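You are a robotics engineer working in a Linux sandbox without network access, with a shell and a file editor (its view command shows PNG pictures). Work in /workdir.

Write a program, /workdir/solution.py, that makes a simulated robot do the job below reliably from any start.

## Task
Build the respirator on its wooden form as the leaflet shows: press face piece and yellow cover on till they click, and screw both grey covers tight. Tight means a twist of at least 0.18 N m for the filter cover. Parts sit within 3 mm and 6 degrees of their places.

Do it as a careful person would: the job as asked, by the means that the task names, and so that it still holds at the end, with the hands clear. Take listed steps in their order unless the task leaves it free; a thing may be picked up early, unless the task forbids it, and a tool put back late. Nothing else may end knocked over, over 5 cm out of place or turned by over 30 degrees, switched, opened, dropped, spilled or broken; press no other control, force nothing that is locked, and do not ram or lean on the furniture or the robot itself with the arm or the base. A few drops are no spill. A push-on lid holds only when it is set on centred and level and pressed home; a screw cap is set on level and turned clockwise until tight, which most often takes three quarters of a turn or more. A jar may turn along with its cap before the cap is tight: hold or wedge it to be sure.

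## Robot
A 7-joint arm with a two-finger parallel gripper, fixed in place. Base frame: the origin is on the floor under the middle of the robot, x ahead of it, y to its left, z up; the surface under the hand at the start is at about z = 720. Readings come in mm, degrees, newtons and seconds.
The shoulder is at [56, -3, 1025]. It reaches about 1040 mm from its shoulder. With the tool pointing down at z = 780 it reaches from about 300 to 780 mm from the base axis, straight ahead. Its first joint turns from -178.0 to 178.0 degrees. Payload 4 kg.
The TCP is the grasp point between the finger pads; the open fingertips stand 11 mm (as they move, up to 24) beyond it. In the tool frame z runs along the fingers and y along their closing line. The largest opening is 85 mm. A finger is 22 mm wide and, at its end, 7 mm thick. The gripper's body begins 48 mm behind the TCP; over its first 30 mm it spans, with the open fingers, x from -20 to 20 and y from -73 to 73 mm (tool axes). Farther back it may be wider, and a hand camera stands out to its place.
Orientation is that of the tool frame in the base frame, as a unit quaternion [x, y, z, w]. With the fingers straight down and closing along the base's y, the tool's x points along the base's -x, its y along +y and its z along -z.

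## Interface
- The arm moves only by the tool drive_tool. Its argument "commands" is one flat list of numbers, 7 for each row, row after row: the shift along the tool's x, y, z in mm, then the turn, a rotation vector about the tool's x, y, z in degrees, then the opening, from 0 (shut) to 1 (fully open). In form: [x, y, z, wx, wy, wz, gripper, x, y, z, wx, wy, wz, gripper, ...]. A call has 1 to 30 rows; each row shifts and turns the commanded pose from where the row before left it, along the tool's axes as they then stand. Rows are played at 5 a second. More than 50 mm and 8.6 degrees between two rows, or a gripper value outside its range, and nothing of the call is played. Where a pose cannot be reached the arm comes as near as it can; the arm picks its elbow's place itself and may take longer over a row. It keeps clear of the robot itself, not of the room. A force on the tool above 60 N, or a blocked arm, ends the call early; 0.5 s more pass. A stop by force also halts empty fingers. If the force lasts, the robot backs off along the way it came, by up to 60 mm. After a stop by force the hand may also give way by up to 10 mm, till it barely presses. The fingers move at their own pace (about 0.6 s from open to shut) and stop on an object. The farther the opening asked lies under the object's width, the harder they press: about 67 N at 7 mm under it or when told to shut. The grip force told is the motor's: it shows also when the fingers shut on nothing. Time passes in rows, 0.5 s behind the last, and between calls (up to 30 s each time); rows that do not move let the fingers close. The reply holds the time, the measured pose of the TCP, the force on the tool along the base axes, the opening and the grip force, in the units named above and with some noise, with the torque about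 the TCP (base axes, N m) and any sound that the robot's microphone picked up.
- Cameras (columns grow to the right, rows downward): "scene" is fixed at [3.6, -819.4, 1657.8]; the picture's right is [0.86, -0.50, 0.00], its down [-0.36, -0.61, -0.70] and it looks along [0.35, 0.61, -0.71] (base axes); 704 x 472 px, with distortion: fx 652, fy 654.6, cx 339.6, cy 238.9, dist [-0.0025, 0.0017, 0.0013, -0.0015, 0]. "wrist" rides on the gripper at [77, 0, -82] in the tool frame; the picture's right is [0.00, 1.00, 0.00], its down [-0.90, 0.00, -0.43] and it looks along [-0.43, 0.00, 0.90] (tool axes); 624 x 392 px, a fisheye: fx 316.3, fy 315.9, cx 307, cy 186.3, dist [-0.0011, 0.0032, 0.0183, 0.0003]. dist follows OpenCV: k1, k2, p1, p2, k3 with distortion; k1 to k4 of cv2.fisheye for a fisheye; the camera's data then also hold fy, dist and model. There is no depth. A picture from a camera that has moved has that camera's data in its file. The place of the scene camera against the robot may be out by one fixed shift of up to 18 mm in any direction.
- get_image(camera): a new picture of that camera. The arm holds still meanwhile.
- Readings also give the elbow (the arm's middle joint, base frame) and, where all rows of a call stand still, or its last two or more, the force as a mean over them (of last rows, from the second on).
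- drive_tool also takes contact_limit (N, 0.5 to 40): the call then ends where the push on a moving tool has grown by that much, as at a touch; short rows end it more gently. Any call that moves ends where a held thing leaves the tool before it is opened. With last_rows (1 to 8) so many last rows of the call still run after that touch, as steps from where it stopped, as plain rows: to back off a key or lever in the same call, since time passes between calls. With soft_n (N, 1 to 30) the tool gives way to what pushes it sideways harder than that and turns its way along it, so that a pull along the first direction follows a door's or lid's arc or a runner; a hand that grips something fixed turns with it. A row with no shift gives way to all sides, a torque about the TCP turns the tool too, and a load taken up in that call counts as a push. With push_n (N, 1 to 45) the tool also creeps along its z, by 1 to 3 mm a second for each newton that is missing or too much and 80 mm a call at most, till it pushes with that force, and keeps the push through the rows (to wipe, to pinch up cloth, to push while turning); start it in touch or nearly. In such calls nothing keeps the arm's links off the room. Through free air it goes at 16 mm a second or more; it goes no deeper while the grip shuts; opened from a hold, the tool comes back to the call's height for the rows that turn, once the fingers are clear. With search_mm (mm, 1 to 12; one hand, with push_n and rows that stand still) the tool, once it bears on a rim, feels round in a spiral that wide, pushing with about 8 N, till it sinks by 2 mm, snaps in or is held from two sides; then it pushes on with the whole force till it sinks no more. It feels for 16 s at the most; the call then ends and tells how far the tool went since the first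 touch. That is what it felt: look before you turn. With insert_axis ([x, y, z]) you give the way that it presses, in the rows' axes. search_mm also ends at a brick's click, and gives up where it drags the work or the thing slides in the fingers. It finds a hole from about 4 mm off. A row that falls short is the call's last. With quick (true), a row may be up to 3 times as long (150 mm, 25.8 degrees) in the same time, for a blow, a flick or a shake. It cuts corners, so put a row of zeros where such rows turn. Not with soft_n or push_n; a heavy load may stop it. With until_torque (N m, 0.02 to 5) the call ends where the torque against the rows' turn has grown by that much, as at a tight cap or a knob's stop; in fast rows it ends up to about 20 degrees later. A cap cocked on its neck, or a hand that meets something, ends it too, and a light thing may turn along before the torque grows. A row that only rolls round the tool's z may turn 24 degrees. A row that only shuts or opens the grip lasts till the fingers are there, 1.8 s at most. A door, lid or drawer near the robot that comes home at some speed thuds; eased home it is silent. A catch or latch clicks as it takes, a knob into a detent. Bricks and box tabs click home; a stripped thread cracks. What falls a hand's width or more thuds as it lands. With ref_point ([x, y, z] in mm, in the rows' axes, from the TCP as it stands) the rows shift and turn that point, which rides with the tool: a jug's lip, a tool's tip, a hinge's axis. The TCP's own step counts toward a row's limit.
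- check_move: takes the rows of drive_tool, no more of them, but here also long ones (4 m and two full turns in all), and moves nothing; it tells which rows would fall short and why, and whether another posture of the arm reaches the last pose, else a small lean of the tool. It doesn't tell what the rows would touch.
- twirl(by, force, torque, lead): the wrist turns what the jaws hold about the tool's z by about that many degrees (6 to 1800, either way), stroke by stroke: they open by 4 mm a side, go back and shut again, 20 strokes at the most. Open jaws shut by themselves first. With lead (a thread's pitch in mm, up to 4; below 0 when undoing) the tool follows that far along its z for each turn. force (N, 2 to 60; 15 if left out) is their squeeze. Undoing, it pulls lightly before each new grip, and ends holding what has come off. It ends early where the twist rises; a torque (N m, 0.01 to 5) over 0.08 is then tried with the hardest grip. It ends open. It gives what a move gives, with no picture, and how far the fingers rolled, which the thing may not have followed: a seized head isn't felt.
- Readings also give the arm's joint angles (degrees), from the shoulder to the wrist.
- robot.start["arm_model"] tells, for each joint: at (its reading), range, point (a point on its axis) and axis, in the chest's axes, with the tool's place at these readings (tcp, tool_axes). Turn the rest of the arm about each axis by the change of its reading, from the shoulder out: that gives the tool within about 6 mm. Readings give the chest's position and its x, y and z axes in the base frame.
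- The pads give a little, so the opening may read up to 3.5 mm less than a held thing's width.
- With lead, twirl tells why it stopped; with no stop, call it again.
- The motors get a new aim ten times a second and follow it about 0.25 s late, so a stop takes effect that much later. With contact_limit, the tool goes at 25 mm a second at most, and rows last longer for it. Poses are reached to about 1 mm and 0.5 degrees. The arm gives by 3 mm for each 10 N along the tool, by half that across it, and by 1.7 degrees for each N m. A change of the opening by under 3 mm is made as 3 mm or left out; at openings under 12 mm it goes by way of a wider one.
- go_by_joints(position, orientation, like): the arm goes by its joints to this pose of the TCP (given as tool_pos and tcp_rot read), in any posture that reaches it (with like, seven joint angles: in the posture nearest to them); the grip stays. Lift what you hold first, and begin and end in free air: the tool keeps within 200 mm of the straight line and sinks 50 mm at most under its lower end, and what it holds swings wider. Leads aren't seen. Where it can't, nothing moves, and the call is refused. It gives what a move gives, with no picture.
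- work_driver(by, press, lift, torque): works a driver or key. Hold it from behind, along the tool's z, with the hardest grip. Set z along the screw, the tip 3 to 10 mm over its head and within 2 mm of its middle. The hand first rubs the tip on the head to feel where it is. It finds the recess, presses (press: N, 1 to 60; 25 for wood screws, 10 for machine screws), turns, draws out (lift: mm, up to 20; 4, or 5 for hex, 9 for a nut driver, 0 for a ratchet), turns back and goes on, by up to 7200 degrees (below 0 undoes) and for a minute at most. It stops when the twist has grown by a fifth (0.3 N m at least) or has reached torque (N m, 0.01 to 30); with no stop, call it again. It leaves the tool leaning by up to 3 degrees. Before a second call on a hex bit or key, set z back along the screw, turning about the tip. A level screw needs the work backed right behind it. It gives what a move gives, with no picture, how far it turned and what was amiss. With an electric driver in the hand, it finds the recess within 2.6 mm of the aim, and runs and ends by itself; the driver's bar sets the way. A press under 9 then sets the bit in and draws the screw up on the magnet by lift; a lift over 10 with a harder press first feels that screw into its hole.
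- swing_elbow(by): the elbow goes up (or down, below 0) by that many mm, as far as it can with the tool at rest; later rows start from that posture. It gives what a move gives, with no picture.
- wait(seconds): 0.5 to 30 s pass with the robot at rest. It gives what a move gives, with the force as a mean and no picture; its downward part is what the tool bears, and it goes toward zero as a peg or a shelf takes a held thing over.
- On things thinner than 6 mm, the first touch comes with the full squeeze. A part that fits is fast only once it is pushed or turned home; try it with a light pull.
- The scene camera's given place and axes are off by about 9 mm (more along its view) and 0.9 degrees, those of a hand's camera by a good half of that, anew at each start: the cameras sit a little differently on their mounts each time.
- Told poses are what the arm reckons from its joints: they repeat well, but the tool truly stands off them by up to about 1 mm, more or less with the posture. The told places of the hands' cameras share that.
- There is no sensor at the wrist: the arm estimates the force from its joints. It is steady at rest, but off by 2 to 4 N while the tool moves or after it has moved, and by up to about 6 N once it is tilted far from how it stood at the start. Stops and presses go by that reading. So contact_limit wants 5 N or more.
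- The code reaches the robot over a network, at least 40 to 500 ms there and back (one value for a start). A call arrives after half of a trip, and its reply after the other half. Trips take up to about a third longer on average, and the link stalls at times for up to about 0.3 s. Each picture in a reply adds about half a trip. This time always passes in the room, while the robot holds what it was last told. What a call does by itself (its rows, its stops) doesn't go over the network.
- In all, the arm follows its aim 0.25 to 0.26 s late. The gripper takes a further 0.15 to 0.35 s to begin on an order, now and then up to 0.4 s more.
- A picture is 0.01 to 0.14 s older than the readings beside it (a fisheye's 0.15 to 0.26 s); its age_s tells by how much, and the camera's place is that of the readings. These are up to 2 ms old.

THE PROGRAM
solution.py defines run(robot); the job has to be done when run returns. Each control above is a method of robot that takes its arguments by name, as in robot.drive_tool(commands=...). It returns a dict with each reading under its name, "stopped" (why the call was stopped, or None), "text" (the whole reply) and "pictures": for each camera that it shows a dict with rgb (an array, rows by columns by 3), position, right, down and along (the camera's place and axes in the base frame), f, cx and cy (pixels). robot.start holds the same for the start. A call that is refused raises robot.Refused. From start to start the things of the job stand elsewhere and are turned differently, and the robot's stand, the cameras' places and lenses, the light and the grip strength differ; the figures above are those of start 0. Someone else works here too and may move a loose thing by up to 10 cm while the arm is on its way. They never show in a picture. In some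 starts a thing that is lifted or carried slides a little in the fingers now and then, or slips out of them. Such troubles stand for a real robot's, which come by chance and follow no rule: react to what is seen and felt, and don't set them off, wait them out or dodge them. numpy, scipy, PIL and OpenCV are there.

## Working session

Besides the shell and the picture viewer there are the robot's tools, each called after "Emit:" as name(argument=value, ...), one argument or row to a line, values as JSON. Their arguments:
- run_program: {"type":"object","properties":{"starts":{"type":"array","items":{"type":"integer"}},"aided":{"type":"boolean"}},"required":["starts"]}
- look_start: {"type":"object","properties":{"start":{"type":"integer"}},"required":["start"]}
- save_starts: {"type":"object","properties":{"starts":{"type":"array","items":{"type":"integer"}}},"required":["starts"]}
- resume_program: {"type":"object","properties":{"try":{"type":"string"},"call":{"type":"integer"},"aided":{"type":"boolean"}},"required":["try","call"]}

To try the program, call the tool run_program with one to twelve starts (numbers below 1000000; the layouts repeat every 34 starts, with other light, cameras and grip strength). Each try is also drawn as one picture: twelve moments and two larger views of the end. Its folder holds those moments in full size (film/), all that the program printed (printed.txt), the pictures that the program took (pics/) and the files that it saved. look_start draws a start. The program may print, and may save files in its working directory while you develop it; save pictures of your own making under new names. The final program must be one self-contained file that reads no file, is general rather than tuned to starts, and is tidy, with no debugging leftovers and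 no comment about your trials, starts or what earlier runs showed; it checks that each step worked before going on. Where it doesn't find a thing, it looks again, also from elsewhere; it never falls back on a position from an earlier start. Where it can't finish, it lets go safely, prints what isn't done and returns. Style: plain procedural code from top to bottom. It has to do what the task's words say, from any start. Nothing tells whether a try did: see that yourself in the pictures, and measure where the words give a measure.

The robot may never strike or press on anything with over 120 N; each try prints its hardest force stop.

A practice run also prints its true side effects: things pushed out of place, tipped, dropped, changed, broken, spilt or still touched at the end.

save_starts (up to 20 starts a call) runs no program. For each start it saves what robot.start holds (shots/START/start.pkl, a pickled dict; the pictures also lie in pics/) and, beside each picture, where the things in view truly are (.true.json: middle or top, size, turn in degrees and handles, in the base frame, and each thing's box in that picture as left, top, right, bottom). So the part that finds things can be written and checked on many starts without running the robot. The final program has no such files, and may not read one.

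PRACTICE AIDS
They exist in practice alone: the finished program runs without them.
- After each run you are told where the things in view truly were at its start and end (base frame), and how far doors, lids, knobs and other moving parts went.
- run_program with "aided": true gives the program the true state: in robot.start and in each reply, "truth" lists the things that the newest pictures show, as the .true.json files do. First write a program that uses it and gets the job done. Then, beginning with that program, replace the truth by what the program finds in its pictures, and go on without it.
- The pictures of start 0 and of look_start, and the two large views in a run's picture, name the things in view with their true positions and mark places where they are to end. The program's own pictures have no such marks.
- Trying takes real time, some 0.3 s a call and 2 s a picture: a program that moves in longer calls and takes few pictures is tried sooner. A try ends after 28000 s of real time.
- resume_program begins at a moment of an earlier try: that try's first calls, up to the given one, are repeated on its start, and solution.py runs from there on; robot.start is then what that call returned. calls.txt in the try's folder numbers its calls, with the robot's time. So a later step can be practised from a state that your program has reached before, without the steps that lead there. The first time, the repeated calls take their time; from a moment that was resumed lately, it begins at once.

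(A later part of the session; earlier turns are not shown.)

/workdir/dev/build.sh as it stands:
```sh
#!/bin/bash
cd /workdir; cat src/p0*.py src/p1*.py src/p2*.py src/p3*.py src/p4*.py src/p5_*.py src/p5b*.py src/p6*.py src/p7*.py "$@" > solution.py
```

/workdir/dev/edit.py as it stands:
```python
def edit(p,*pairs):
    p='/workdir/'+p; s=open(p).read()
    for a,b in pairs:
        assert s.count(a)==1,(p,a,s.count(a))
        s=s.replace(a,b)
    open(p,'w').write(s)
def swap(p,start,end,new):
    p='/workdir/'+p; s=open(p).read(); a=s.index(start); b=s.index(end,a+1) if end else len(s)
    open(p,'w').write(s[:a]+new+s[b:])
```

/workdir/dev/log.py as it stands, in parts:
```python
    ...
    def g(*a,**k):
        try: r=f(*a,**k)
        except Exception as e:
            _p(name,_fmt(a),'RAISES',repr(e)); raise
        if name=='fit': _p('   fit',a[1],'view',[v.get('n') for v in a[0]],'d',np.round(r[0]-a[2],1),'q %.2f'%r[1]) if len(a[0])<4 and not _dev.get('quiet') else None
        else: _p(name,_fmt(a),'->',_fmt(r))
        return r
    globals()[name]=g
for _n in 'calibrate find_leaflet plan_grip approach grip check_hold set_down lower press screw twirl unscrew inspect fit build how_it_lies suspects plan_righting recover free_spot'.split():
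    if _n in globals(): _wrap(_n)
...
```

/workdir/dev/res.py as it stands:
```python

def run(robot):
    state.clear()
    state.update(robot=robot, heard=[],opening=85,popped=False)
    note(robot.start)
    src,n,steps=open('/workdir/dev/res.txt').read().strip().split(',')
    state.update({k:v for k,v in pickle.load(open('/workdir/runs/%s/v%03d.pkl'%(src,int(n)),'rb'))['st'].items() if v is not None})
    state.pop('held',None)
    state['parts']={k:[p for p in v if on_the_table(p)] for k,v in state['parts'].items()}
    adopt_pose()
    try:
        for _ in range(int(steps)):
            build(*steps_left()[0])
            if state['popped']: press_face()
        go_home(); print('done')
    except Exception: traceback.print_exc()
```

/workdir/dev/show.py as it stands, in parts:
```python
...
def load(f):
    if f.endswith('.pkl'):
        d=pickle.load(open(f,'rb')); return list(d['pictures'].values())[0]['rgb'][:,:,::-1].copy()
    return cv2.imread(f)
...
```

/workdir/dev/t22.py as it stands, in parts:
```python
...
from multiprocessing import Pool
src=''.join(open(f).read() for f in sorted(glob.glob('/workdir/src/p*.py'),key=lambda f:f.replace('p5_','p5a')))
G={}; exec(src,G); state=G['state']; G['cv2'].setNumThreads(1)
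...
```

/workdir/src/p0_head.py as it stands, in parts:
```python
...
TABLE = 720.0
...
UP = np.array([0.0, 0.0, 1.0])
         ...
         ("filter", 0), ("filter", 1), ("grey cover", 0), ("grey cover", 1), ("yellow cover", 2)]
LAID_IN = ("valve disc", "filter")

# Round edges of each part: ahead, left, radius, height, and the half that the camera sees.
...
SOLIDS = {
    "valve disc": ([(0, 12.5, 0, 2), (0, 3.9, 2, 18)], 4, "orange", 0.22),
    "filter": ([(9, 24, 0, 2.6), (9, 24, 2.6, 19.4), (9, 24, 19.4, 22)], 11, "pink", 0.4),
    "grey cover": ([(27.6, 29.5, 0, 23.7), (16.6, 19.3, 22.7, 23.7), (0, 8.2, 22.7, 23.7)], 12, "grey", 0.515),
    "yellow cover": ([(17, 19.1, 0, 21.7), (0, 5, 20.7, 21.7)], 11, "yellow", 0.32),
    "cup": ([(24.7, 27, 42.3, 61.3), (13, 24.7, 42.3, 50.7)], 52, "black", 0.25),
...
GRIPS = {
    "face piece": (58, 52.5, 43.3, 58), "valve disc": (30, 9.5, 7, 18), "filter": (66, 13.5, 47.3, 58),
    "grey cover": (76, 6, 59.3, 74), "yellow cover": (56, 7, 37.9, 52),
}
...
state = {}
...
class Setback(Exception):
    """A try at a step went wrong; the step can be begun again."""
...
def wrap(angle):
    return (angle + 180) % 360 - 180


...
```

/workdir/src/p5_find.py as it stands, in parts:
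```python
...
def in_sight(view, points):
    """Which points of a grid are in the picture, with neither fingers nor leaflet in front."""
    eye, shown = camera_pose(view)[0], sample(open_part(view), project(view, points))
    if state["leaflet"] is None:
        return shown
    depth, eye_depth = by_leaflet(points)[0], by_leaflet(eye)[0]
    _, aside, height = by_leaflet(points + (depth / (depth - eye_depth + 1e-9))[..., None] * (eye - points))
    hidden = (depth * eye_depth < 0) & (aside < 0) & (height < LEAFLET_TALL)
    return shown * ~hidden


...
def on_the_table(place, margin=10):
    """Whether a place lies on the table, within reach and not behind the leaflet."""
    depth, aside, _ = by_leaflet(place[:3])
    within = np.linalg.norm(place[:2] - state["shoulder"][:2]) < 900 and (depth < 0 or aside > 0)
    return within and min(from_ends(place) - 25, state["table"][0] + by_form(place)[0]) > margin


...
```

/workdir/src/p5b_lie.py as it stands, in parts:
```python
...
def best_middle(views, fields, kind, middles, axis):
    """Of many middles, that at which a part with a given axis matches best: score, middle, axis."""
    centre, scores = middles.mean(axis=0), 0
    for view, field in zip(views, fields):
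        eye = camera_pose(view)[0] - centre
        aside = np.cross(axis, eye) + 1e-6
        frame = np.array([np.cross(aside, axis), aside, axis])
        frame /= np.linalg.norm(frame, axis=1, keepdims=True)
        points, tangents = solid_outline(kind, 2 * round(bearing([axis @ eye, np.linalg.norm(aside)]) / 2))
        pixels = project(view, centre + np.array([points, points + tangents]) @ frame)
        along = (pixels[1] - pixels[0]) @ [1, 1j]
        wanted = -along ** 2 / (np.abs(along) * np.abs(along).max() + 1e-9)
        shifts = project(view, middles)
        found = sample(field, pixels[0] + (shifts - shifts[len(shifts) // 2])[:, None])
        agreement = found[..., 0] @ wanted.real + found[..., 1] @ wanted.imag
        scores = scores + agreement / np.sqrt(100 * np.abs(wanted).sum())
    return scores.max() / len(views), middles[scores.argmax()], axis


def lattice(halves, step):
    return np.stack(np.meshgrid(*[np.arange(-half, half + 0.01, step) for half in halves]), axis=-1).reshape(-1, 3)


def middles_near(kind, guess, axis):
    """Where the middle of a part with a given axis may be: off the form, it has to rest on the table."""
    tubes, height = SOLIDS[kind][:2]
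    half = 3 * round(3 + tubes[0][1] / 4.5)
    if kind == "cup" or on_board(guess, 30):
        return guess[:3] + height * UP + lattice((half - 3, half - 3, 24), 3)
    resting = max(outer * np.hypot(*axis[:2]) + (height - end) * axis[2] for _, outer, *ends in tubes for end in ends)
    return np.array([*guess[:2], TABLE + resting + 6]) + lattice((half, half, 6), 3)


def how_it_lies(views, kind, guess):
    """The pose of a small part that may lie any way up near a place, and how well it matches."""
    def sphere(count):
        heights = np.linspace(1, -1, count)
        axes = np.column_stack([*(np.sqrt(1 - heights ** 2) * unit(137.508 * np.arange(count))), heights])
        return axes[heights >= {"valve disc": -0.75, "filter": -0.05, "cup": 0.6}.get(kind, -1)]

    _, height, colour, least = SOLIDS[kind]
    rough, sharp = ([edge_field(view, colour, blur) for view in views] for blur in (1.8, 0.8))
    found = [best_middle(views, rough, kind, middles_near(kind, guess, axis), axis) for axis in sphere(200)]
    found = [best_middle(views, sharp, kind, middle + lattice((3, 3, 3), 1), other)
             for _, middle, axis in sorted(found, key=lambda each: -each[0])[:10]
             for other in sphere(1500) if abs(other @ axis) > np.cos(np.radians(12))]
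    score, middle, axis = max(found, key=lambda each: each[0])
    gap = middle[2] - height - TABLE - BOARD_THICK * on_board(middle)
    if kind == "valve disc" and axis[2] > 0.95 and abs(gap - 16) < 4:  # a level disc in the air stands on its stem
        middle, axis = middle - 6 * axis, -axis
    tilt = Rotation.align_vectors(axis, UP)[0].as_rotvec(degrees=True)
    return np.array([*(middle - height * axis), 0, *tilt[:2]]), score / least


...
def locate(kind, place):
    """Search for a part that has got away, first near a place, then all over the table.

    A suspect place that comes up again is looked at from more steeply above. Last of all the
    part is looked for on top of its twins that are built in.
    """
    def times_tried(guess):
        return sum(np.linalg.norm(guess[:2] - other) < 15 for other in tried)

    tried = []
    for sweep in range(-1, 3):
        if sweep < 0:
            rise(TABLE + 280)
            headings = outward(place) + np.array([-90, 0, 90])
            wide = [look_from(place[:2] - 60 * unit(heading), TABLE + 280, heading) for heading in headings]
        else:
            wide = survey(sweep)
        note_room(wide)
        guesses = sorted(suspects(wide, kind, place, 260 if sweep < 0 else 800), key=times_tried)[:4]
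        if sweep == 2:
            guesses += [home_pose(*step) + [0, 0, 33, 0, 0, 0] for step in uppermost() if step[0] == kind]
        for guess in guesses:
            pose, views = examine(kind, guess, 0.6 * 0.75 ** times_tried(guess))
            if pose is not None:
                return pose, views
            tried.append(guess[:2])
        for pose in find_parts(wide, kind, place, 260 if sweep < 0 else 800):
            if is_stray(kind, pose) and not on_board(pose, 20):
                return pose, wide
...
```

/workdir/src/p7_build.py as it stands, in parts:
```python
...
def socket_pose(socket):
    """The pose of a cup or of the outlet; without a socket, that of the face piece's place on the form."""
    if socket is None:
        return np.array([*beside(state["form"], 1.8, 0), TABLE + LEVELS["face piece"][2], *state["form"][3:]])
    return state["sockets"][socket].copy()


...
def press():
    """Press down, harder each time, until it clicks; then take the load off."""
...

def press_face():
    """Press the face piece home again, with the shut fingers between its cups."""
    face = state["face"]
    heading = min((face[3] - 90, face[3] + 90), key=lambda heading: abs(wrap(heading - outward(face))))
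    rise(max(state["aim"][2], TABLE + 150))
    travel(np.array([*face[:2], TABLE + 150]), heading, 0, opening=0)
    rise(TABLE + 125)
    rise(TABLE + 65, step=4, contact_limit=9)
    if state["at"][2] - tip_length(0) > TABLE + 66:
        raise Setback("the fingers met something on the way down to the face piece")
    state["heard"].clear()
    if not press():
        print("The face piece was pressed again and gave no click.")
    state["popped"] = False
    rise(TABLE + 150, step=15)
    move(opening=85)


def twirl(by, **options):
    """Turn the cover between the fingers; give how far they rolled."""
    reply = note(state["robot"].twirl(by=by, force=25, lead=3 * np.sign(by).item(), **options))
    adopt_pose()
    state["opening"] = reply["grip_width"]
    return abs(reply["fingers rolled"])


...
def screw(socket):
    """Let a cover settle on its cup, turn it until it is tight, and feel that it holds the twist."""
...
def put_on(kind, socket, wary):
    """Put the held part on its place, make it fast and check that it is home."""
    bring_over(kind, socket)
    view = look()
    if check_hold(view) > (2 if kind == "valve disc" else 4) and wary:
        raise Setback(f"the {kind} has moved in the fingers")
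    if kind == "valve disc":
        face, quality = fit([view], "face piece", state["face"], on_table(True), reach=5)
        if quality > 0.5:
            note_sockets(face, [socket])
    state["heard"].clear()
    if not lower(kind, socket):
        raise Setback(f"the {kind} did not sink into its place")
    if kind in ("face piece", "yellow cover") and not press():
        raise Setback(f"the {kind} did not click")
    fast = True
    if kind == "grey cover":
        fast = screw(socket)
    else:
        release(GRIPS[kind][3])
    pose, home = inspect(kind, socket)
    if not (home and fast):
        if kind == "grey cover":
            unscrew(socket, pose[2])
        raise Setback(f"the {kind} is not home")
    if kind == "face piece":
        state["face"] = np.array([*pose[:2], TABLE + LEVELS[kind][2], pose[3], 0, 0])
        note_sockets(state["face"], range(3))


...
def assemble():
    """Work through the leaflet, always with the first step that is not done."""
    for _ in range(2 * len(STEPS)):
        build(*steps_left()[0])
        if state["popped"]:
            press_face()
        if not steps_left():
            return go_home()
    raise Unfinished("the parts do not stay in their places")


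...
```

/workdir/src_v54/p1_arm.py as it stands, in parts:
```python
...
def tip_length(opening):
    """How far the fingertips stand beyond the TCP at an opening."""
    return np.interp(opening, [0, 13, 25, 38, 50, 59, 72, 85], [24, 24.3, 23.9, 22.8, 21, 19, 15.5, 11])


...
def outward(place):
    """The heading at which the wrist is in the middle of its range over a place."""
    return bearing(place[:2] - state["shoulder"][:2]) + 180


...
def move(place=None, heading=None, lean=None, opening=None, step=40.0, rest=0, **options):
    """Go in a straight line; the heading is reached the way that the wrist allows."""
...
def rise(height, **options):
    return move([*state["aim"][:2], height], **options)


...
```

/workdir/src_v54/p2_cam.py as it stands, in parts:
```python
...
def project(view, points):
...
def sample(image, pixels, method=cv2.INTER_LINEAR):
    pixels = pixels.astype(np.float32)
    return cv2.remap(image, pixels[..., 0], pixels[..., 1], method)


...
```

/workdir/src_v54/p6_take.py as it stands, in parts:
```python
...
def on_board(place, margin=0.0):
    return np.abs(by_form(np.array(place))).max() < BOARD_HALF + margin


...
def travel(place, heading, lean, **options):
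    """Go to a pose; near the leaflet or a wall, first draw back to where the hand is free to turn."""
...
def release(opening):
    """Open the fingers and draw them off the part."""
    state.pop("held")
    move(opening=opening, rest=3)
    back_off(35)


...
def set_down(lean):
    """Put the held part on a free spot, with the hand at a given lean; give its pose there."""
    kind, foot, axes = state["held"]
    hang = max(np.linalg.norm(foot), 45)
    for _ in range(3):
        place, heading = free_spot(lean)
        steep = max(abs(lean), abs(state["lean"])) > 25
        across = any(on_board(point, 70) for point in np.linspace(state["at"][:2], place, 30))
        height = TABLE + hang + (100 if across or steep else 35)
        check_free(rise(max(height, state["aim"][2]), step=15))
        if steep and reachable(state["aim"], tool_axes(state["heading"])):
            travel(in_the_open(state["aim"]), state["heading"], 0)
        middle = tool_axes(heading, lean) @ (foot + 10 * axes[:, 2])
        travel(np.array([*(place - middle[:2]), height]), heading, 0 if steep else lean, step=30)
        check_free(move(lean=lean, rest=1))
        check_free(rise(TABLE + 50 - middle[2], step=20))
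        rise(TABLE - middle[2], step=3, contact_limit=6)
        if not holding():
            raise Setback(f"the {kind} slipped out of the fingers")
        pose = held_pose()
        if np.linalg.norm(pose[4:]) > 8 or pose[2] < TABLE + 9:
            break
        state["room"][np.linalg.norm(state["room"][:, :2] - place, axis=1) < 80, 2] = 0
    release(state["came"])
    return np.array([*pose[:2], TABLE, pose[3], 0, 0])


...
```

```bash
cd /workdir; dev/L runs/062_start147/log.txt 230 | tail -12; echo; for s in 149 150; do dev/L runs/062_start$s/log.txt 210 | grep -B3 -A0 "met something" | grep -v "^--" | grep -v " width "; done; python3 - <<'E'
import pickle,glob
last=None
for f in sorted(glob.glob('runs/062_start149/v*.pkl')):
    d=pickle.load(open(f,'rb')); c=[t['centre'] for t in d['truth'] if 'leaflet' in t['name']]
    if c and c!=last: print(f[-7:-4],c,d['hand'][0].round()); last=c
E
```

```text
1491.7 set_down [-55.00] -> [ 584.3 -311.1 720. -60.2 0. 0. ]
1521.9 EXAMINE grey cover 209 guess [ 603.1 -302.1 736. ] got (([ 592.2, -319.6, 749.7]), 'tilt 91') truth ([594.0, -319.0, 750.0], 90)
1521.9 plan_righting [grey cover,[ 582.9 -313.8 749.8 0. 47.3 77.4],arr,[[[ 473.3 -288.1 745. ],150.00]]] -> [[ 595. -321.3 762.4],148.57,10,-55.00,76,59.30]
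1537.1 grip [grey cover,[ 582.9 -313.8 749.8 0. 47.3 77.4],[ 595. -321.3 762.4],148.57,59.30] RAISES Setback('the fingers met something on the way down to the grey cover')
1537.1 width grey cover 76.4 0.1
1563.7 EXAMINE grey cover 216 guess [ 523.5 -147.2 736. ] got None truth None
1583.7 EXAMINE grey cover 220 guess [ 743.5 -577.2 736. ] got None truth None
1599.0 EXAMINE grey cover 224 guess [521. -87.2 784. ] got None truth ([512.0, -56.0, 796.0], 0)
1623.4 EXAMINE grey cover 228 guess [468.5 -67.2 720. ] got (([440.5, -43.2, 716.3]), 'tilt 107') truth ([512.0, -56.0, 796.0], 0)
1623.4 plan_righting [grey cover,[ 451. -42.6 719.5 0. 5.2 -107. ],arr,[[[ 473.3 -288.1 745. ],150.00],[[ 595. -321.3 762.4],148.57]]] RAISES Unfinished('the grey cover is out of reach')
1623.4 recover [grey cover] RAISES Unfinished('the grey cover is out of reach')
1623.4 build [grey cover,1] RAISES Unfinished('the grey cover is out of reach')

1341.0 DROPPED grey cover f 0.2
1372.8 EXAMINE grey cover 170 guess [671.7 147.5 736. ] got (([687.7, 148.5, 733. ]), 'tilt 180') truth ([688.0, 149.0, 732.0], 180)
1372.8 plan_righting [grey cover,[687.7 148.5 744. 0. 0. 180. ],arr,[]] -> [[691.2 138.9 744.2],110.00,40,-50.00,76,59.30]
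1387.1 grip [grey cover,[687.7 148.5 744. 0. 0. 180. ],[691.2 138.9 744.2],110.00,59.30] RAISES Setback('the fingers met something on the way down to the grey cover')
1461.3 EXAMINE grey cover 221 guess [294.2 220. 736. ] got None truth None
1478.2 EXAMINE grey cover 225 guess [436.7 735. 720. ] got (([444.1, 724.1, 756.3]), 'tilt 104') truth None
1478.2 plan_righting [grey cover,[448.6 714.4 758.8 0. -93.9 -43.6],arr,[]] -> [[430.7 723.9 765.2],184.90,-55,40.00,76,59.30]
1492.2 grip [grey cover,[448.6 714.4 758.8 0. -93.9 -43.6],[430.7 723.9 765.2],184.90,59.30] RAISES Setback('the fingers met something on the way down to the grey cover')
1750.5 EXAMINE grey cover 282 guess [ 72.6 679.8 736. ] got None truth None
1800.9 EXAMINE grey cover 293 guess [440.1 737.3 720. ] got (([440.5, 722.4, 754.3]), 'tilt 104') truth None
1800.9 plan_righting [grey cover,[445. 712.7 756.8 0. -93.9 -43.6],arr,[[[430.7 723.9 765.2],184.90]]] -> [[432.9 721.4 764.6],374.90,35,-19.21,76,59.30]
1814.3 grip [grey cover,[445. 712.7 756.8 0. -93.9 -43.6],[432.9 721.4 764.6],374.90,59.30] RAISES Setback('the fingers met something on the way down to the grey cover')
000 [[762.0, 476.0, 853.0]] [ 529.  322. 1009.]
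074 [[770.0, 482.0, 853.0]] [356. 330. 845.]
```

```bash
cd /workdir && grep -h "how_it_lies.*grey" runs/062_start1{47,49,50}/log.txt | sed -E 's/ +/ /g; s/\[\{\},\{\},\{\}\],//' | awk -F',' '{m=$NF; sub(/\]/,"",m); if (m+0>0.85) print}' | cut -c1-150; python3 - <<'E'
import pickle,glob,numpy as np
for n in range(62,76):
    d=pickle.load(open('runs/062_start149/v%03d.pkl'%n,'rb')); print(n,[t['centre'] for t in d['truth'] if 'leaflet' in t['name']],d['hand'][0].round(),end=' | ')
src=''.join(open(f).read() for f in sorted(glob.glob('/workdir/src/p*.py'),key=lambda f:f.replace('p5_','p5a')))
G={}; exec(src,G); G['state'].update(pickle.load(open('runs/062_start150/v225.pkl','rb'))['st']); print('\n',G['by_leaflet'](np.array([448.6,714.4,758.8])),G['by_leaflet'](np.array([436.7,735,720])))
E
dev/L runs/062_start149/log.txt 190 | awk '$1>480 && $1<640'; grep -E " 15(2[2-9]|3[0-7])\.[0-9] " runs/062_start147/log.txt | grep -E "reply|touch" | cut -c1-200
```

```text
 908.0 how_it_lies [grey cover,[ 470. -204. 736. 0. 0. 0.]] -> [[ 473. -216. 746. 0. 0. 180.],1.32]
 983.8 how_it_lies [grey cover,[ 472.4 -347.7 736. 0. 0. 0. ]] -> [[ 484.4 -344.7 744.7 0. 0. 180. ],1.37]
1050.4 how_it_lies [grey cover,[ 368.9 -341.2 748. 0. 0. 0. ]] -> [[ 341.9 -347.2 720. 0. 0. 0. ],1.36]
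1065.6 how_it_lies [grey cover,[ 523.9 -141.2 720. 0. 0. 0. ]] -> [[ 493.8 -159. 721.4 0. 111.4 1.3],1.00]
1087.5 how_it_lies [grey cover,[513.9 -46.2 736. 0. 0. 0. ]] -> [[ 484.5 -37.5 731.1 0. -109.9 -5.8],0.98]
1166.8 how_it_lies [grey cover,[883.9 203.8 736. 0. 0. 0. ]] -> [[ 926. 224.4 766.1 0. -5.9 -130.4],0.88]
1184.3 how_it_lies [grey cover,[ 726.4 -573.7 720. 0. 0. 0. ]] -> [[ 766.8 -582.4 750.2 0. 44.6 -50.9],1.15]
1200.7 how_it_lies [grey cover,[ 616.4 -276.2 720. 0. 0. 0. ]] -> [[ 606.2 -282.9 751.1 0. 47.3 77.4],1.28]
1266.1 how_it_lies [grey cover,[ 493.2 -279.3 724. 0. 0. 0. ]] -> [[ 493.2 -278.3 720. 0. 0. 0. ],1.35]
1457.7 how_it_lies [grey cover,[ 462.4 -267.5 736. 0. 0. 0. ]] -> [[ 465.4 -283.5 744. 0. 0. 180. ],1.43]
1521.9 how_it_lies [grey cover,[ 603.1 -302.1 736. 0. 0. 0. ]] -> [[ 582.9 -313.8 749.8 0. 47.3 77.4],1.29]
1563.7 how_it_lies [grey cover,[ 523.5 -147.2 736. 0. 0. 0. ]] -> [[ 496.4 -164. 734.4 0. 111.4 1.3],0.91]
1583.7 how_it_lies [grey cover,[ 743.5 -577.2 736. 0. 0. 0. ]] -> [[ 770.9 -581.9 757.2 0. 44.6 -50.9],1.16]
1599.0 how_it_lies [grey cover,[521. -87.2 784. 0. 0. 0. ]] -> [[513.5 -58.6 787. 0. -2. -2.2],0.91]
1623.4 how_it_lies [grey cover,[468.5 -67.2 720. 0. 0. 0. ]] -> [[ 451. -42.6 719.5 0. 5.2 -107. ],1.01]
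1018.8 how_it_lies [grey cover,[691. 244.3 736. 0. 0. 0. ]] -> [[697. 255.3 744. 0. 0. 180. ],1.36]
1086.7 how_it_lies [grey cover,[573.1 289.4 736. 0. 0. 0. ]] -> [[571.5 267.3 745.7 0. 69.7 75.6],0.98]
1114.0 how_it_lies [grey cover,[530.6 124.4 736. 0. 0. 0. ]] -> [[552.9 112.6 751.3 0. 47.2 -78.1],1.16]
1187.9 how_it_lies [grey cover,[342.2 394.9 724. 0. 0. 0. ]] -> [[341.2 393.9 720.8 0. 0. 0. ],1.39]
1372.8 how_it_lies [grey cover,[671.7 147.5 736. 0. 0. 0. ]] -> [[687.7 148.5 744. 0. 0. 180. ],1.40]
1417.9 how_it_lies [grey cover,[677.7 139.5 736. 0. 0. 0. ]] -> [[687.7 148.5 744.7 0. 0. 180. ],1.41]
1503.7 how_it_lies [grey cover,[560.6 127.2 720. 0. 0. 0. ]] -> [[553.9 102.4 749.7 0. -20.7 86.9],1.15]
1567.2 how_it_lies [grey cover,[672.9 118.2 712. 0. 0. 0. ]] -> [[673.9 117.2 720.8 0. 0. 0. ],1.32]
 780.5 how_it_lies [grey cover,[417.8 495.9 736. 0. 0. 0. ]] -> [[401.8 498.9 744.7 0. 0. 180. ],1.30]
 873.7 how_it_lies [grey cover,[455.2 391.6 736. 0. 0. 0. ]] -> [[433.4 379.4 726.9 0. -73.7 -73.6],1.05]
 936.5 how_it_lies [grey cover,[318.7 424.1 720. 0. 0. 0. ]] -> [[299.5 409.2 750.8 0. -88.2 -13. ],1.15]
1006.6 how_it_lies [grey cover,[297.5 548.5 724. 0. 0. 0. ]] -> [[297.5 548.5 721.1 0. 0. 0. ],1.42]
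1259.2 how_it_lies [grey cover,[549.2 332.5 736. 0. 0. 0. ]] -> [[571.1 340.4 733.1 0. 77. 78.5],0.88]
1285.3 how_it_lies [grey cover,[259.2 850. 720. 0. 0. 0. ]] -> [[223.1 879.5 770. 0. 91.6 101.2],0.86]
1461.3 how_it_lies [grey cover,[294.2 220. 736. 0. 0. 0. ]] -> [[290.1 216.9 753.9 0. 64.6 -72.4],0.95]
1478.2 how_it_lies [grey cover,[436.7 735. 720. 0. 0. 0. ]] -> [[448.6 714.4 758.8 0. -93.9 -43.6],1.09]
1541.9 how_it_lies [grey cover,[460.1 422.3 772. 0. 0. 0. ]] -> [[473.1 392.3 785. 0. 0. 0. ],1.11]
1710.5 how_it_lies [grey cover,[137.6 737.3 736. 0. 0. 0. ]] -> [[113.3 745.8 751. 0. -47.3 -54.7],0.91]
1800.9 how_it_lies [grey cover,[440.1 737.3 720. 0. 0. 0. ]] -> [[445. 712.7 756.8 0. -93.9 -43.6],1.05]
1882.8 how_it_lies [grey cover,[466.6 416.6 760. 0. 0. 0. ]] -> [[472.6 392.6 785. 0. 0. 0. ],1.20]
1985.2 how_it_lies [grey cover,[549.1 319.1 784. 0. 0. 0. ]] -> [[538.7 327.7 794.9 0. 24.1 33.1],1.30]
2050.1 how_it_lies [grey cover,[654. 231.8 712. 0. 0. 0. ]] -> [[654. 231.8 720.8 0. 0. 0. ],1.46]
62 [[762.0, 476.0, 853.0]] [499. 496. 824.] | 63 [[762.0, 476.0, 853.0]] [499. 496. 784.] | 64 [[762.0, 476.0, 853.0]] [ 528.  391. 1001.] | 65 [[762.0, 476.0, 853.0]] [ 526.  368. 1000.] | 66 [[762.0, 476.0, 853.0]] [ 550.  364. 1000.] | 67 [[762.0, 476.0, 853.0]] [550. 365. 845.] | 68 [[762.0, 476.0, 853.0]] [586. 467. 844.] | 69 [[762.0, 476.0, 853.0]] [602. 439. 844.] | 70 [[762.0, 476.0, 853.0]] [621. 420. 845.] | 71 [] [ 332.  351. 1000.] | 72 [] [ 334.  327. 1000.] | 73 [] [ 357.  330. 1000.] | 74 [[770.0, 482.0, 853.0]] [356. 330. 845.] | 75 [] [284. 322. 845.] | 
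 (np.float64(-3.981511504237634), np.float64(-20.647462972363115), np.float64(38.799999999999955)) (np.float64(24.571507936642774), np.float64(2.3335074161997227), np.float64(0.0))
 492.0 width valve disc 6.5 64.6
 498.1 DROPPED valve disc f 0.4
 529.0 EXAMINE valve disc 68 guess [633.9 470.8 736. ] got (([630.1, 464.7, 735.7]), 'tilt 57') truth ([630.0, 465.0, 735.0], 59)
 529.0 plan_righting [valve disc,[635.2 470.3 730.8 0. 42.2 -38.4],arr,[]] -> [[630.4 465.1 748.3],-132.26,-20,37.06,34,20]
 545.3 width valve disc 20.0 66.0
 557.9 touch valve disc -48.7
 570.7 touch valve disc -49.0
 584.9 touch valve disc -48.9
 588.0 set_down [37.06] -> [322.6 315.6 720. 2.1 0. 0. ]
 619.6 EXAMINE valve disc 75 guess [320.7 315.2 724. ] got (([321.7, 314.2, 730. ]), 'tilt 0') truth ([322.0, 314.0, 729.0], 0)
 619.6 recover [valve disc] -> [321.7 314.2 720. 0. 0. 0. ]
 631.1 inspect [valve disc,0] -> [[507.2 357.2 780.9 45.5 -0.9 1. ],True]
 631.1 placed truth [507.0, 357.0, 788.0] 0 [779.0, 797.0]
```

```bash
cd /workdir && for k in "valve disc" "grey cover"; do python3 dev/t14.py "$k" > /dev/null; cp "dev/t14_${k:0:4}.pkl" "dev/t14_old_${k:0:4}.pkl"; done; python3 - <<'E'
import sys; sys.path.insert(0,'dev')
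from edit import edit,swap
swap('src/p5b_lie.py','def middles_near','def how_it_lies','''def middles_near(kind, guess, axis):
    """Where the middle of a part with a given axis may be: resting on the table or, at the form, also higher."""
    tubes, height = SOLIDS[kind][:2]
    half = 3 * round(3 + tubes[0][1] / 4.5)
    resting = max(outer * np.hypot(*axis[:2]) + (height - end) * axis[2] for _, outer, *ends in tubes for end in ends)
    if kind == "cup" or on_board(guess, 30):
        middles = guess[:3] + height * UP + lattice((half - 3, half - 3, 24), 3)
        return np.maximum(middles, [-np.inf, -np.inf, TABLE + resting])
    return np.array([*guess[:2], TABLE + resting + 6]) + lattice((half, half, 6), 3)


''')
edit('src/p5b_lie.py',
("    centre, scores = middles.mean(axis=0), 0\n","    centre, scores = middles[len(middles) // 2], 0\n"),
("""        shifts = project(view, middles)
        found = sample(field, pixels[0] + (shifts - shifts[len(shifts) // 2])[:, None])
""","""        found = sample(field, pixels[0] + (project(view, middles) - project(view, centre))[:, None])
"""),
("""        if sweep == 2:
""","""        if sweep < 0 and place[2] < TABLE + 70 and all(np.linalg.norm(each[:2] - place[:2]) > 35 for each in guesses):
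            guesses.insert(0, np.array([*place[:2], TABLE, 0, 0, 0]))
        if sweep == 2:
"""),
("""    \"\"\"Search for a part that has got away, first near a place, then all over the table.
""","""    \"\"\"Search for a part that has got away, first near the place where the hand was, then all over the table.
"""))
edit('src/p5_find.py',("(depth < 0 or aside > 0)","(depth < 0 or aside > margin)"))
E
echo done
```

```text
Still running in the background as job /tmp/bash_jobs.1000/99c595b41024 (pid 12240).
```

```bash
cd /workdir && cat /tmp/bash_jobs.1000/99c595b41024/std{out,err}; (for k in "valve disc" "grey cover"; do python3 dev/t14.py "$k" > /dev/null; done; python3 - <<'E'
import pickle,numpy as np
for k in ('valv','grey'):
    A=pickle.load(open(f'dev/t14_old_{k}.pkl','rb')); B=pickle.load(open(f'dev/t14_{k}.pkl','rb'))
    print(k,len(A),'good old',sum(a[3]<6 and a[1]>1 for a in A),'good new',sum(a[3]<6 and a[1]>1 for a in B),'false>1 old',sum(a[3]>=15 and a[1]>1 for a in A),'new',sum(a[3]>=15 and a[1]>1 for a in B))
    for a,b in zip(A,B):
        if (a[1]>1)!=(b[1]>1) or (b[1]>1 and (abs(a[5]-b[5])>10 or b[3]>=15)): print('  ',a[0],'truth tilt',a[4],'| old m %.2f err %.0f tilt %.0f z %.0f'%(a[1],a[3],a[5],a[6]),'| new m %.2f err %.0f tilt %.0f z %.0f'%(b[1],b[3],b[5],b[6]))
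E
) > dev/cmp.txt 2>&1; cat dev/cmp.txt
```

```text
done
Still running in the background as job /tmp/bash_jobs.1000/9fdd9ebfd7c2 (pid 12284).
```

```bash
cd /workdir && cat dev/cmp.txt
```

```text
valv 211 good old 178 good new 178 false>1 old 0 new 0
grey 178 good old 83 good new 83 false>1 old 9 new 7
   024_start17/e127.pkl truth tilt None | old m 1.24 err 999 tilt 180 z 733 | new m 1.24 err 999 tilt 180 z 733
   062_start147/e171.pkl truth tilt 90 | old m 1.15 err 332 tilt 68 z 755 | new m 1.15 err 332 tilt 68 z 755
   062_start147/e220.pkl truth tilt 90 | old m 1.16 err 319 tilt 68 z 762 | new m 1.16 err 319 tilt 68 z 762
   062_start147/e228.pkl truth tilt 0 | old m 1.01 err 109 tilt 107 z 716 | new m 0.69 err 91 tilt 112 z 755
   062_start148/e137.pkl truth tilt 0 | old m 1.07 err 290 tilt 110 z 754 | new m 1.07 err 290 tilt 110 z 754
   062_start150/e115.pkl truth tilt None | old m 1.30 err 999 tilt 180 z 733 | new m 1.30 err 999 tilt 180 z 733
   062_start150/e126.pkl truth tilt 90 | old m 1.05 err 135 tilt 104 z 724 | new m 0.91 err 131 tilt 104 z 749
   062_start150/e225.pkl truth tilt 0 | old m 1.09 err 336 tilt 104 z 756 | new m 1.09 err 336 tilt 104 z 756
   062_start150/e293.pkl truth tilt 0 | old m 1.05 err 334 tilt 104 z 754 | new m 1.05 err 334 tilt 104 z 754
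```

```bash
cd /workdir && grep -E " 153[4-9]\.[0-9] s" runs/062_start147/calls.txt; echo "062_start147,211,2" > dev/res.txt; dev/build.sh dev/log.py dev/res.py
```

```text
862 1535.0 s drive_tool
863 1537.1 s drive_tool
864 1538.9 s drive_tool
865 1539.9 s drive_tool
```

Emit:
resume_program(
  try="062_start147",
  call=863,
  aided=true,
)

```text
start 147: the program ran to its end; ended at 1912 s after 169 calls; force stops 0; side effects: none; picture: runs/063_start147/film.png
truly, at the start (base frame, mm): valve disc middle [593.0, 228.0, 729.0], turned -54.0 degrees; valve disc middle [647.0, -130.0, 729.0], turned -170.0 degrees; valve disc middle [655.0, 55.0, 729.0], turned 162.0 degrees; pleated filter middle [644.0, -350.0, 731.0], turned -139.0 degrees; pleated filter middle [324.0, -243.0, 731.0], turned -25.0 degrees; respirator face piece middle [407.0, 106.0, 751.0], turned -91.0 degrees; filter cover middle [483.0, -273.0, 732.0], turned 48.0 degrees; filter cover middle [342.0, -347.0, 732.0], turned 173.0 degrees; outlet cover middle [322.0, -29.0, 731.0], turned -26.0 degrees
truly, at the end (base frame, mm): valve disc middle [460.0, -99.0, 788.0], turned -61.0 degrees; pleated filter middle [512.0, -144.0, 794.0], turned -106.0 degrees; pleated filter middle [513.0, -55.0, 794.0], turned 17.0 degrees; respirator face piece middle [509.0, -100.0, 764.0], turned -91.0 degrees; filter cover middle [513.0, -56.0, 796.0], turned 109.0 degrees; filter cover middle [511.0, -144.0, 796.0], turned -5.0 degrees; outlet cover middle [460.0, -100.0, 791.0], turned -19.0 degrees; respirator leaflet middle [812.0, -22.0, 853.0], turned -87.0 degrees; glove pack middle [460.0, -480.0, 739.0], turned -1.0 degrees
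truly, parts that move: brown carton left top flap turns from 90 (shut) to 0 (open) degrees: 0 at the start, 0 to 0 on the way, 0 at the end; brown carton left wall turns from 90 (shut) to 0 (open) degrees: 2 at the start, 2 to 2 on the way, 2 at the end; brown carton front top flap turns from 90 (shut) to 0 (open) degrees: 0 at the start, 0 to 0 on the way, 0 at the end; brown carton left bottom flap turns from 90 (shut) to 0 (open) degrees: 0 at the start, 0 to 0 on the way, 0 at the end; brown carton front bottom flap turns from 90 (shut) to 0 (open) degrees: 0 at the start, 0 to 0 on the way, 0 at the end
The face piece was pressed again and gave no click.
done
```

```bash
cd /workdir && dev/L runs/063_start147/log.txt 170 | tail -32
```

```text
1730.5 placed truth [512.0, -144.0, 794.0] 0 [783.0, 805.0]
1734.6 inspect [valve disc,2] -> [[ 459.8 -100.1 780.2 -0.5 0.4 1.8],True]
1734.6 placed truth [460.0, -99.0, 788.0] 0 [779.0, 797.0]
1747.0 width grey cover 59.3 32.8
1753.5 check_hold [{}] -> 1.01
1758.4 probe grey cover 0.10 -0.00 [0.1 0.1] [1.2, -1.8, 0.7]
1758.4 lower [grey cover,1] -> True
1820.5 reply [ 511.4 -144.1 811.3] F [-0.6, -2.6, -1.0] Tz 0.1 w 73.3 | t at the wrist rose to the torque asked for | None ['fingers rolled: 706.0']
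1820.5 twirl [900] -> 706.00
1825.2 reply [ 511.1 -144.1 811.4] F [0.8, -1.9, -1.6] Tz 0.46 w 59.3 | | None []
1828.2 screw [1] -> True
1834.8 inspect [grey cover,1] -> [[ 512. -144.5 784.9 -0.4 0.9 -0.8],True]
1834.8 placed truth [511.0, -144.0, 796.0] 0 [784.0, 808.0]
1849.7 width yellow cover 38.5 32.9
1855.6 check_hold [{}] -> 0.84
1861.0 probe yellow cover 0.10 0.20 [0.3 0.1] [3.8, -2.2, 0.6]
1862.5 touch yellow cover -0.3
1862.5 lower [yellow cover,2] -> True
1865.4 reply [460.8 -99.2 809.6] F [-2.3, 0.4, 21.7] Tz -0.01 w 38.5 | | None []
1868.2 reply [461.9 -99.2 800.4] F [-2.5, 0.6, 33.3] Tz 0.1 w 38.5 | | snap []
1871.5 press [] -> True
1873.4 reply [460.4 -98.9 800.3] F [2.4, -1.2, -0.6] Tz -0.19 w 52.5 | | pop []
1877.9 inspect [yellow cover,2] -> [[ 460.2 -100.4 780.9 -0.5 0.1 -0.4],True]
1877.9 placed truth [460.0, -100.0, 791.0] 0 [780.0, 802.0]
1889.7 reply [ 510.7 -100.3 802.4] F [-2.4, -1.0, 21.0] Tz 0.03 w 0.0 | | None []
1892.6 reply [ 510.7 -100.3 802.4] F [-5.7, -0.2, 33.4] Tz 0.08 w 0.0 | | None []
1895.5 reply [ 510.7 -100.3 802.3] F [-9.1, 0.6, 45.6] Tz 0.09 w 0.0 | | None []
1896.7 reply [ 510.7 -100.3 802.3] F [-9.6, 0.7, 47.6] Tz 0.09 w 0.0 | | None []
1898.0 reply [ 510.7 -100.3 802.3] F [-10.2, 0.9, 49.6] Tz 0.09 w 0.0 | | None []
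1899.2 reply [ 510.7 -100.3 802.3] F [-10.7, 1.0, 51.6] Tz 0.08 w 0.0 | | None []
1900.5 reply [ 510.7 -100.3 802.3] F [-11.3, 1.2, 53.8] Tz 0.09 w 0.0 | | None []
1903.8 press [] -> False
```

```bash
cd /workdir && python3 - <<'E'
import glob,re,os
for f in sorted(glob.glob('runs/0[3-6]*/log.txt')):
    L=open(f).read().splitlines(); i=[k for k,l in enumerate(L) if 'lower [yellow cover' in l and 'True' in l]
    if not i: continue
    seg=L[i[-1]:i[-1]+22]; g=[l.split()[-1] for l in L[:i[-1]] if 'width yellow' in l][-1]
    zs=[]; pop=''; top=''
    for l in seg:
        m=re.search(r'reply \[\s*\S+\s+\S+\s+(\S+?)\s*\] F \[(\S+), (\S+), (\S+)\] Tz (\S+) w (\S+)',l)
        if m and not top: zs.append((float(m.group(1)),float(m.group(4)),m.group(6)))
        if 'pop' in l: pop='POP'
        if 'placed truth' in l and not top: top=re.search(r', (\d+)\.0\] \d',l).group(1)
    print(f[5:-8].replace('_start','_'),'g',g[:2],'z%.0f/%.0fN'%max(zs,key=lambda z:z[1])[:2] if zs else '',top,pop,end=' | ')
E
```

```text
035_1 g 53 z809/21N 790  | 035_2 g 58 z809/22N 790  | 035_3 g 54 z809/22N 790  | 035_9 g 35 z808/22N 790  | 036_34 g 30 z807/22N 790  | 036_35 g 44 z808/22N 790  | 036_37 g 51 z809/21N 790  | 036_38 g 39 z809/22N 791  | 036_39 g 52 z809/20N 790  | 036_40 g 50 z809/22N 791  | 036_41 g 53 z804/31N 790  | 036_42 g 51 z809/22N 790  | 036_43 g 52 z809/21N 790  | 038_36 g 51 z809/22N 790  | 039_44 g 41 z804/32N 790  | 039_45 g 49 z809/34N 790  | 039_46 g 46 z809/21N 790  | 039_47 g 31 z800/33N 790  | 039_48 g 33 z801/34N 790  | 039_49 g 60 z809/21N 790  | 039_50 g 29 z801/32N 790  | 039_51 g 55 z809/33N 790  | 039_52 g 37 z801/34N 790  | 039_53 g 33 z809/22N 790  | 045_48 g 33 z805/32N 790  | 045_51 g 54 z809/33N 790  | 045_68 g 59 z809/32N 790  | 045_69 g 46 z808/23N 790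  | 045_70 g 57 z809/23N 790  | 045_71 g 55 z809/22N 790  | 045_72 g 57 z809/22N 790  | 045_73 g 45 z806/32N 790  | 046_74 g 36 z801/34N 790  | 046_75 g 63 z809/22N 790  | 046_76 g 37 z807/21N 790  | 046_77 g 49 z809/23N 790  | 046_78 g 30 z808/22N 790  | 046_79 g 41 z801/32N 790  | 046_80 g 42 z806/33N 790  | 046_81 g 40 z809/21N 790  | 046_82 g 52 z809/21N 790  | 046_83 g 33 z801/32N 790  | 046_84 g 47 z809/34N 790  | 046_85 g 54 z809/32N 790  | 047_102 g 48 z809/22N 790  | 047_103 g 57 z809/21N 790  | 047_104 g 41 z809/22N 790  | 047_105 g 54 z809/20N 790  | 047_106 g 60 z809/22N 790  | 047_107 g 39 z809/22N 790  | 047_108 g 53 z809/22N 790  | 047_109 g 41 z801/32N 790  | 047_110 g 43 z809/20N 790  | 047_84 g 47 z809/34N 790  | 047_86 g 40 z809/21N 790  | 047_87 g 56 z809/32N 790  | 053_105 g 54 z809/22N 790  | 053_111 g 40 z810/21N 790  | 053_112 g 32 z809/21N 790  | 053_113 g 50 z809/23N 790  | 053_114 g 54 z809/34N 790  | 053_115 g 46 z809/22N 790  | 053_116 g 50 z808/22N 790  | 053_117 g 62 z809/22N 790  | 053_118 g 49 z808/22N 790  | 053_119 g 60 z809/23N 790  | 053_120 g 62 z809/21N 790  | 053_87 g 57 z809/33N 790  | 054_121 g 55 z809/22N 790  | 054_136 g 56 z809/22N 790  | 054_137 g 51 z809/23N 790  | 054_139 g 34 z809/21N 790  | 054_140 g 43 z802/32N 790  | 056_142 g 46 z808/23N 790  | 056_143 g 55 z809/23N 790  | 062_149 g 65 z809/34N 790  | 062_150 g 40 z801/31N 790  | 062_151 g 44 z809/22N 790  | 062_152 g 35 z809/22N 790  | 063_147 g 32 z800/33N 791 POP | 
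```

```bash
cd /workdir && cp -r src src_v63 && python3 - <<'E'
import sys; sys.path.insert(0,'dev')
from edit import edit,swap
swap('src/p7_build.py','def press_face','def twirl','''def press_on_top(kind):
    """Press the face piece, between its cups, or the yellow cover with the shut fingers; tell whether it clicked."""
    pose, top = state["face"] if kind == "face piece" else socket_pose(2), TABLE + SNAP_ON[kind]
    heading = min((pose[3] - 90, pose[3] + 90), key=lambda heading: abs(wrap(heading - outward(pose))))
    rise(max(state["aim"][2], TABLE + 150))
    travel(np.array([*pose[:2], TABLE + 150]), heading, 0, opening=0)
    rise(TABLE + 130, rest=2)
    rise(top + tip_length(0) - 15, step=4, contact_limit=9)
    clicked = state["at"][2] - tip_length(0) < top + 8 and press()
    rise(TABLE + 150, step=15)
    move(opening=85)
    return clicked


def press_again():
    """After a pop, press the parts that snap on, until the one that has come loose clicks."""
    state.update(popped=False, heard=[])
    if not any(press_on_top(kind) for kind, _ in state["built"] if kind in SNAP_ON):
        print("There was a pop, but nothing clicked when it was pressed again.")


''')
edit('src/p7_build.py',
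('''    if kind in ("face piece", "yellow cover") and not press():
        raise Setback(f"the {kind} did not click")
    fast = True
    if kind == "grey cover":
        fast = screw(socket)
    else:
        release(GRIPS[kind][3])
''','''    if kind == "face piece" and not press():
        raise Setback("the face piece did not click")
    if kind == "grey cover":
        fast = screw(socket)
    else:
        release(GRIPS[kind][3])
        fast = kind != "yellow cover" or press_on_top(kind)
'''),
('''        if state["popped"]:
            press_face()
''','''        for _ in range(3):
            if state["popped"]:
                press_again()
'''))
edit('src/p0_head.py',
('''LAID_IN = ("valve disc", "filter")
''','''
# The parts that only lie in their places, and those that snap on, with the height at which they can be pressed.
LAID_IN = ("valve disc", "filter")
SNAP_ON = {"face piece": 58.4, "yellow cover": 82.2}
'''))
edit('dev/res.py',("press_face()","press_again()"))
E
sed -i "s/ lower press screw / lower press press_on_top screw /" dev/log.py; grep -n "press_face" -r src dev/*.py; python3 dev/lint.py; awk 'length>120' src/*.py; dev/build.sh dev/log.py
```

```text
unused top []
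```

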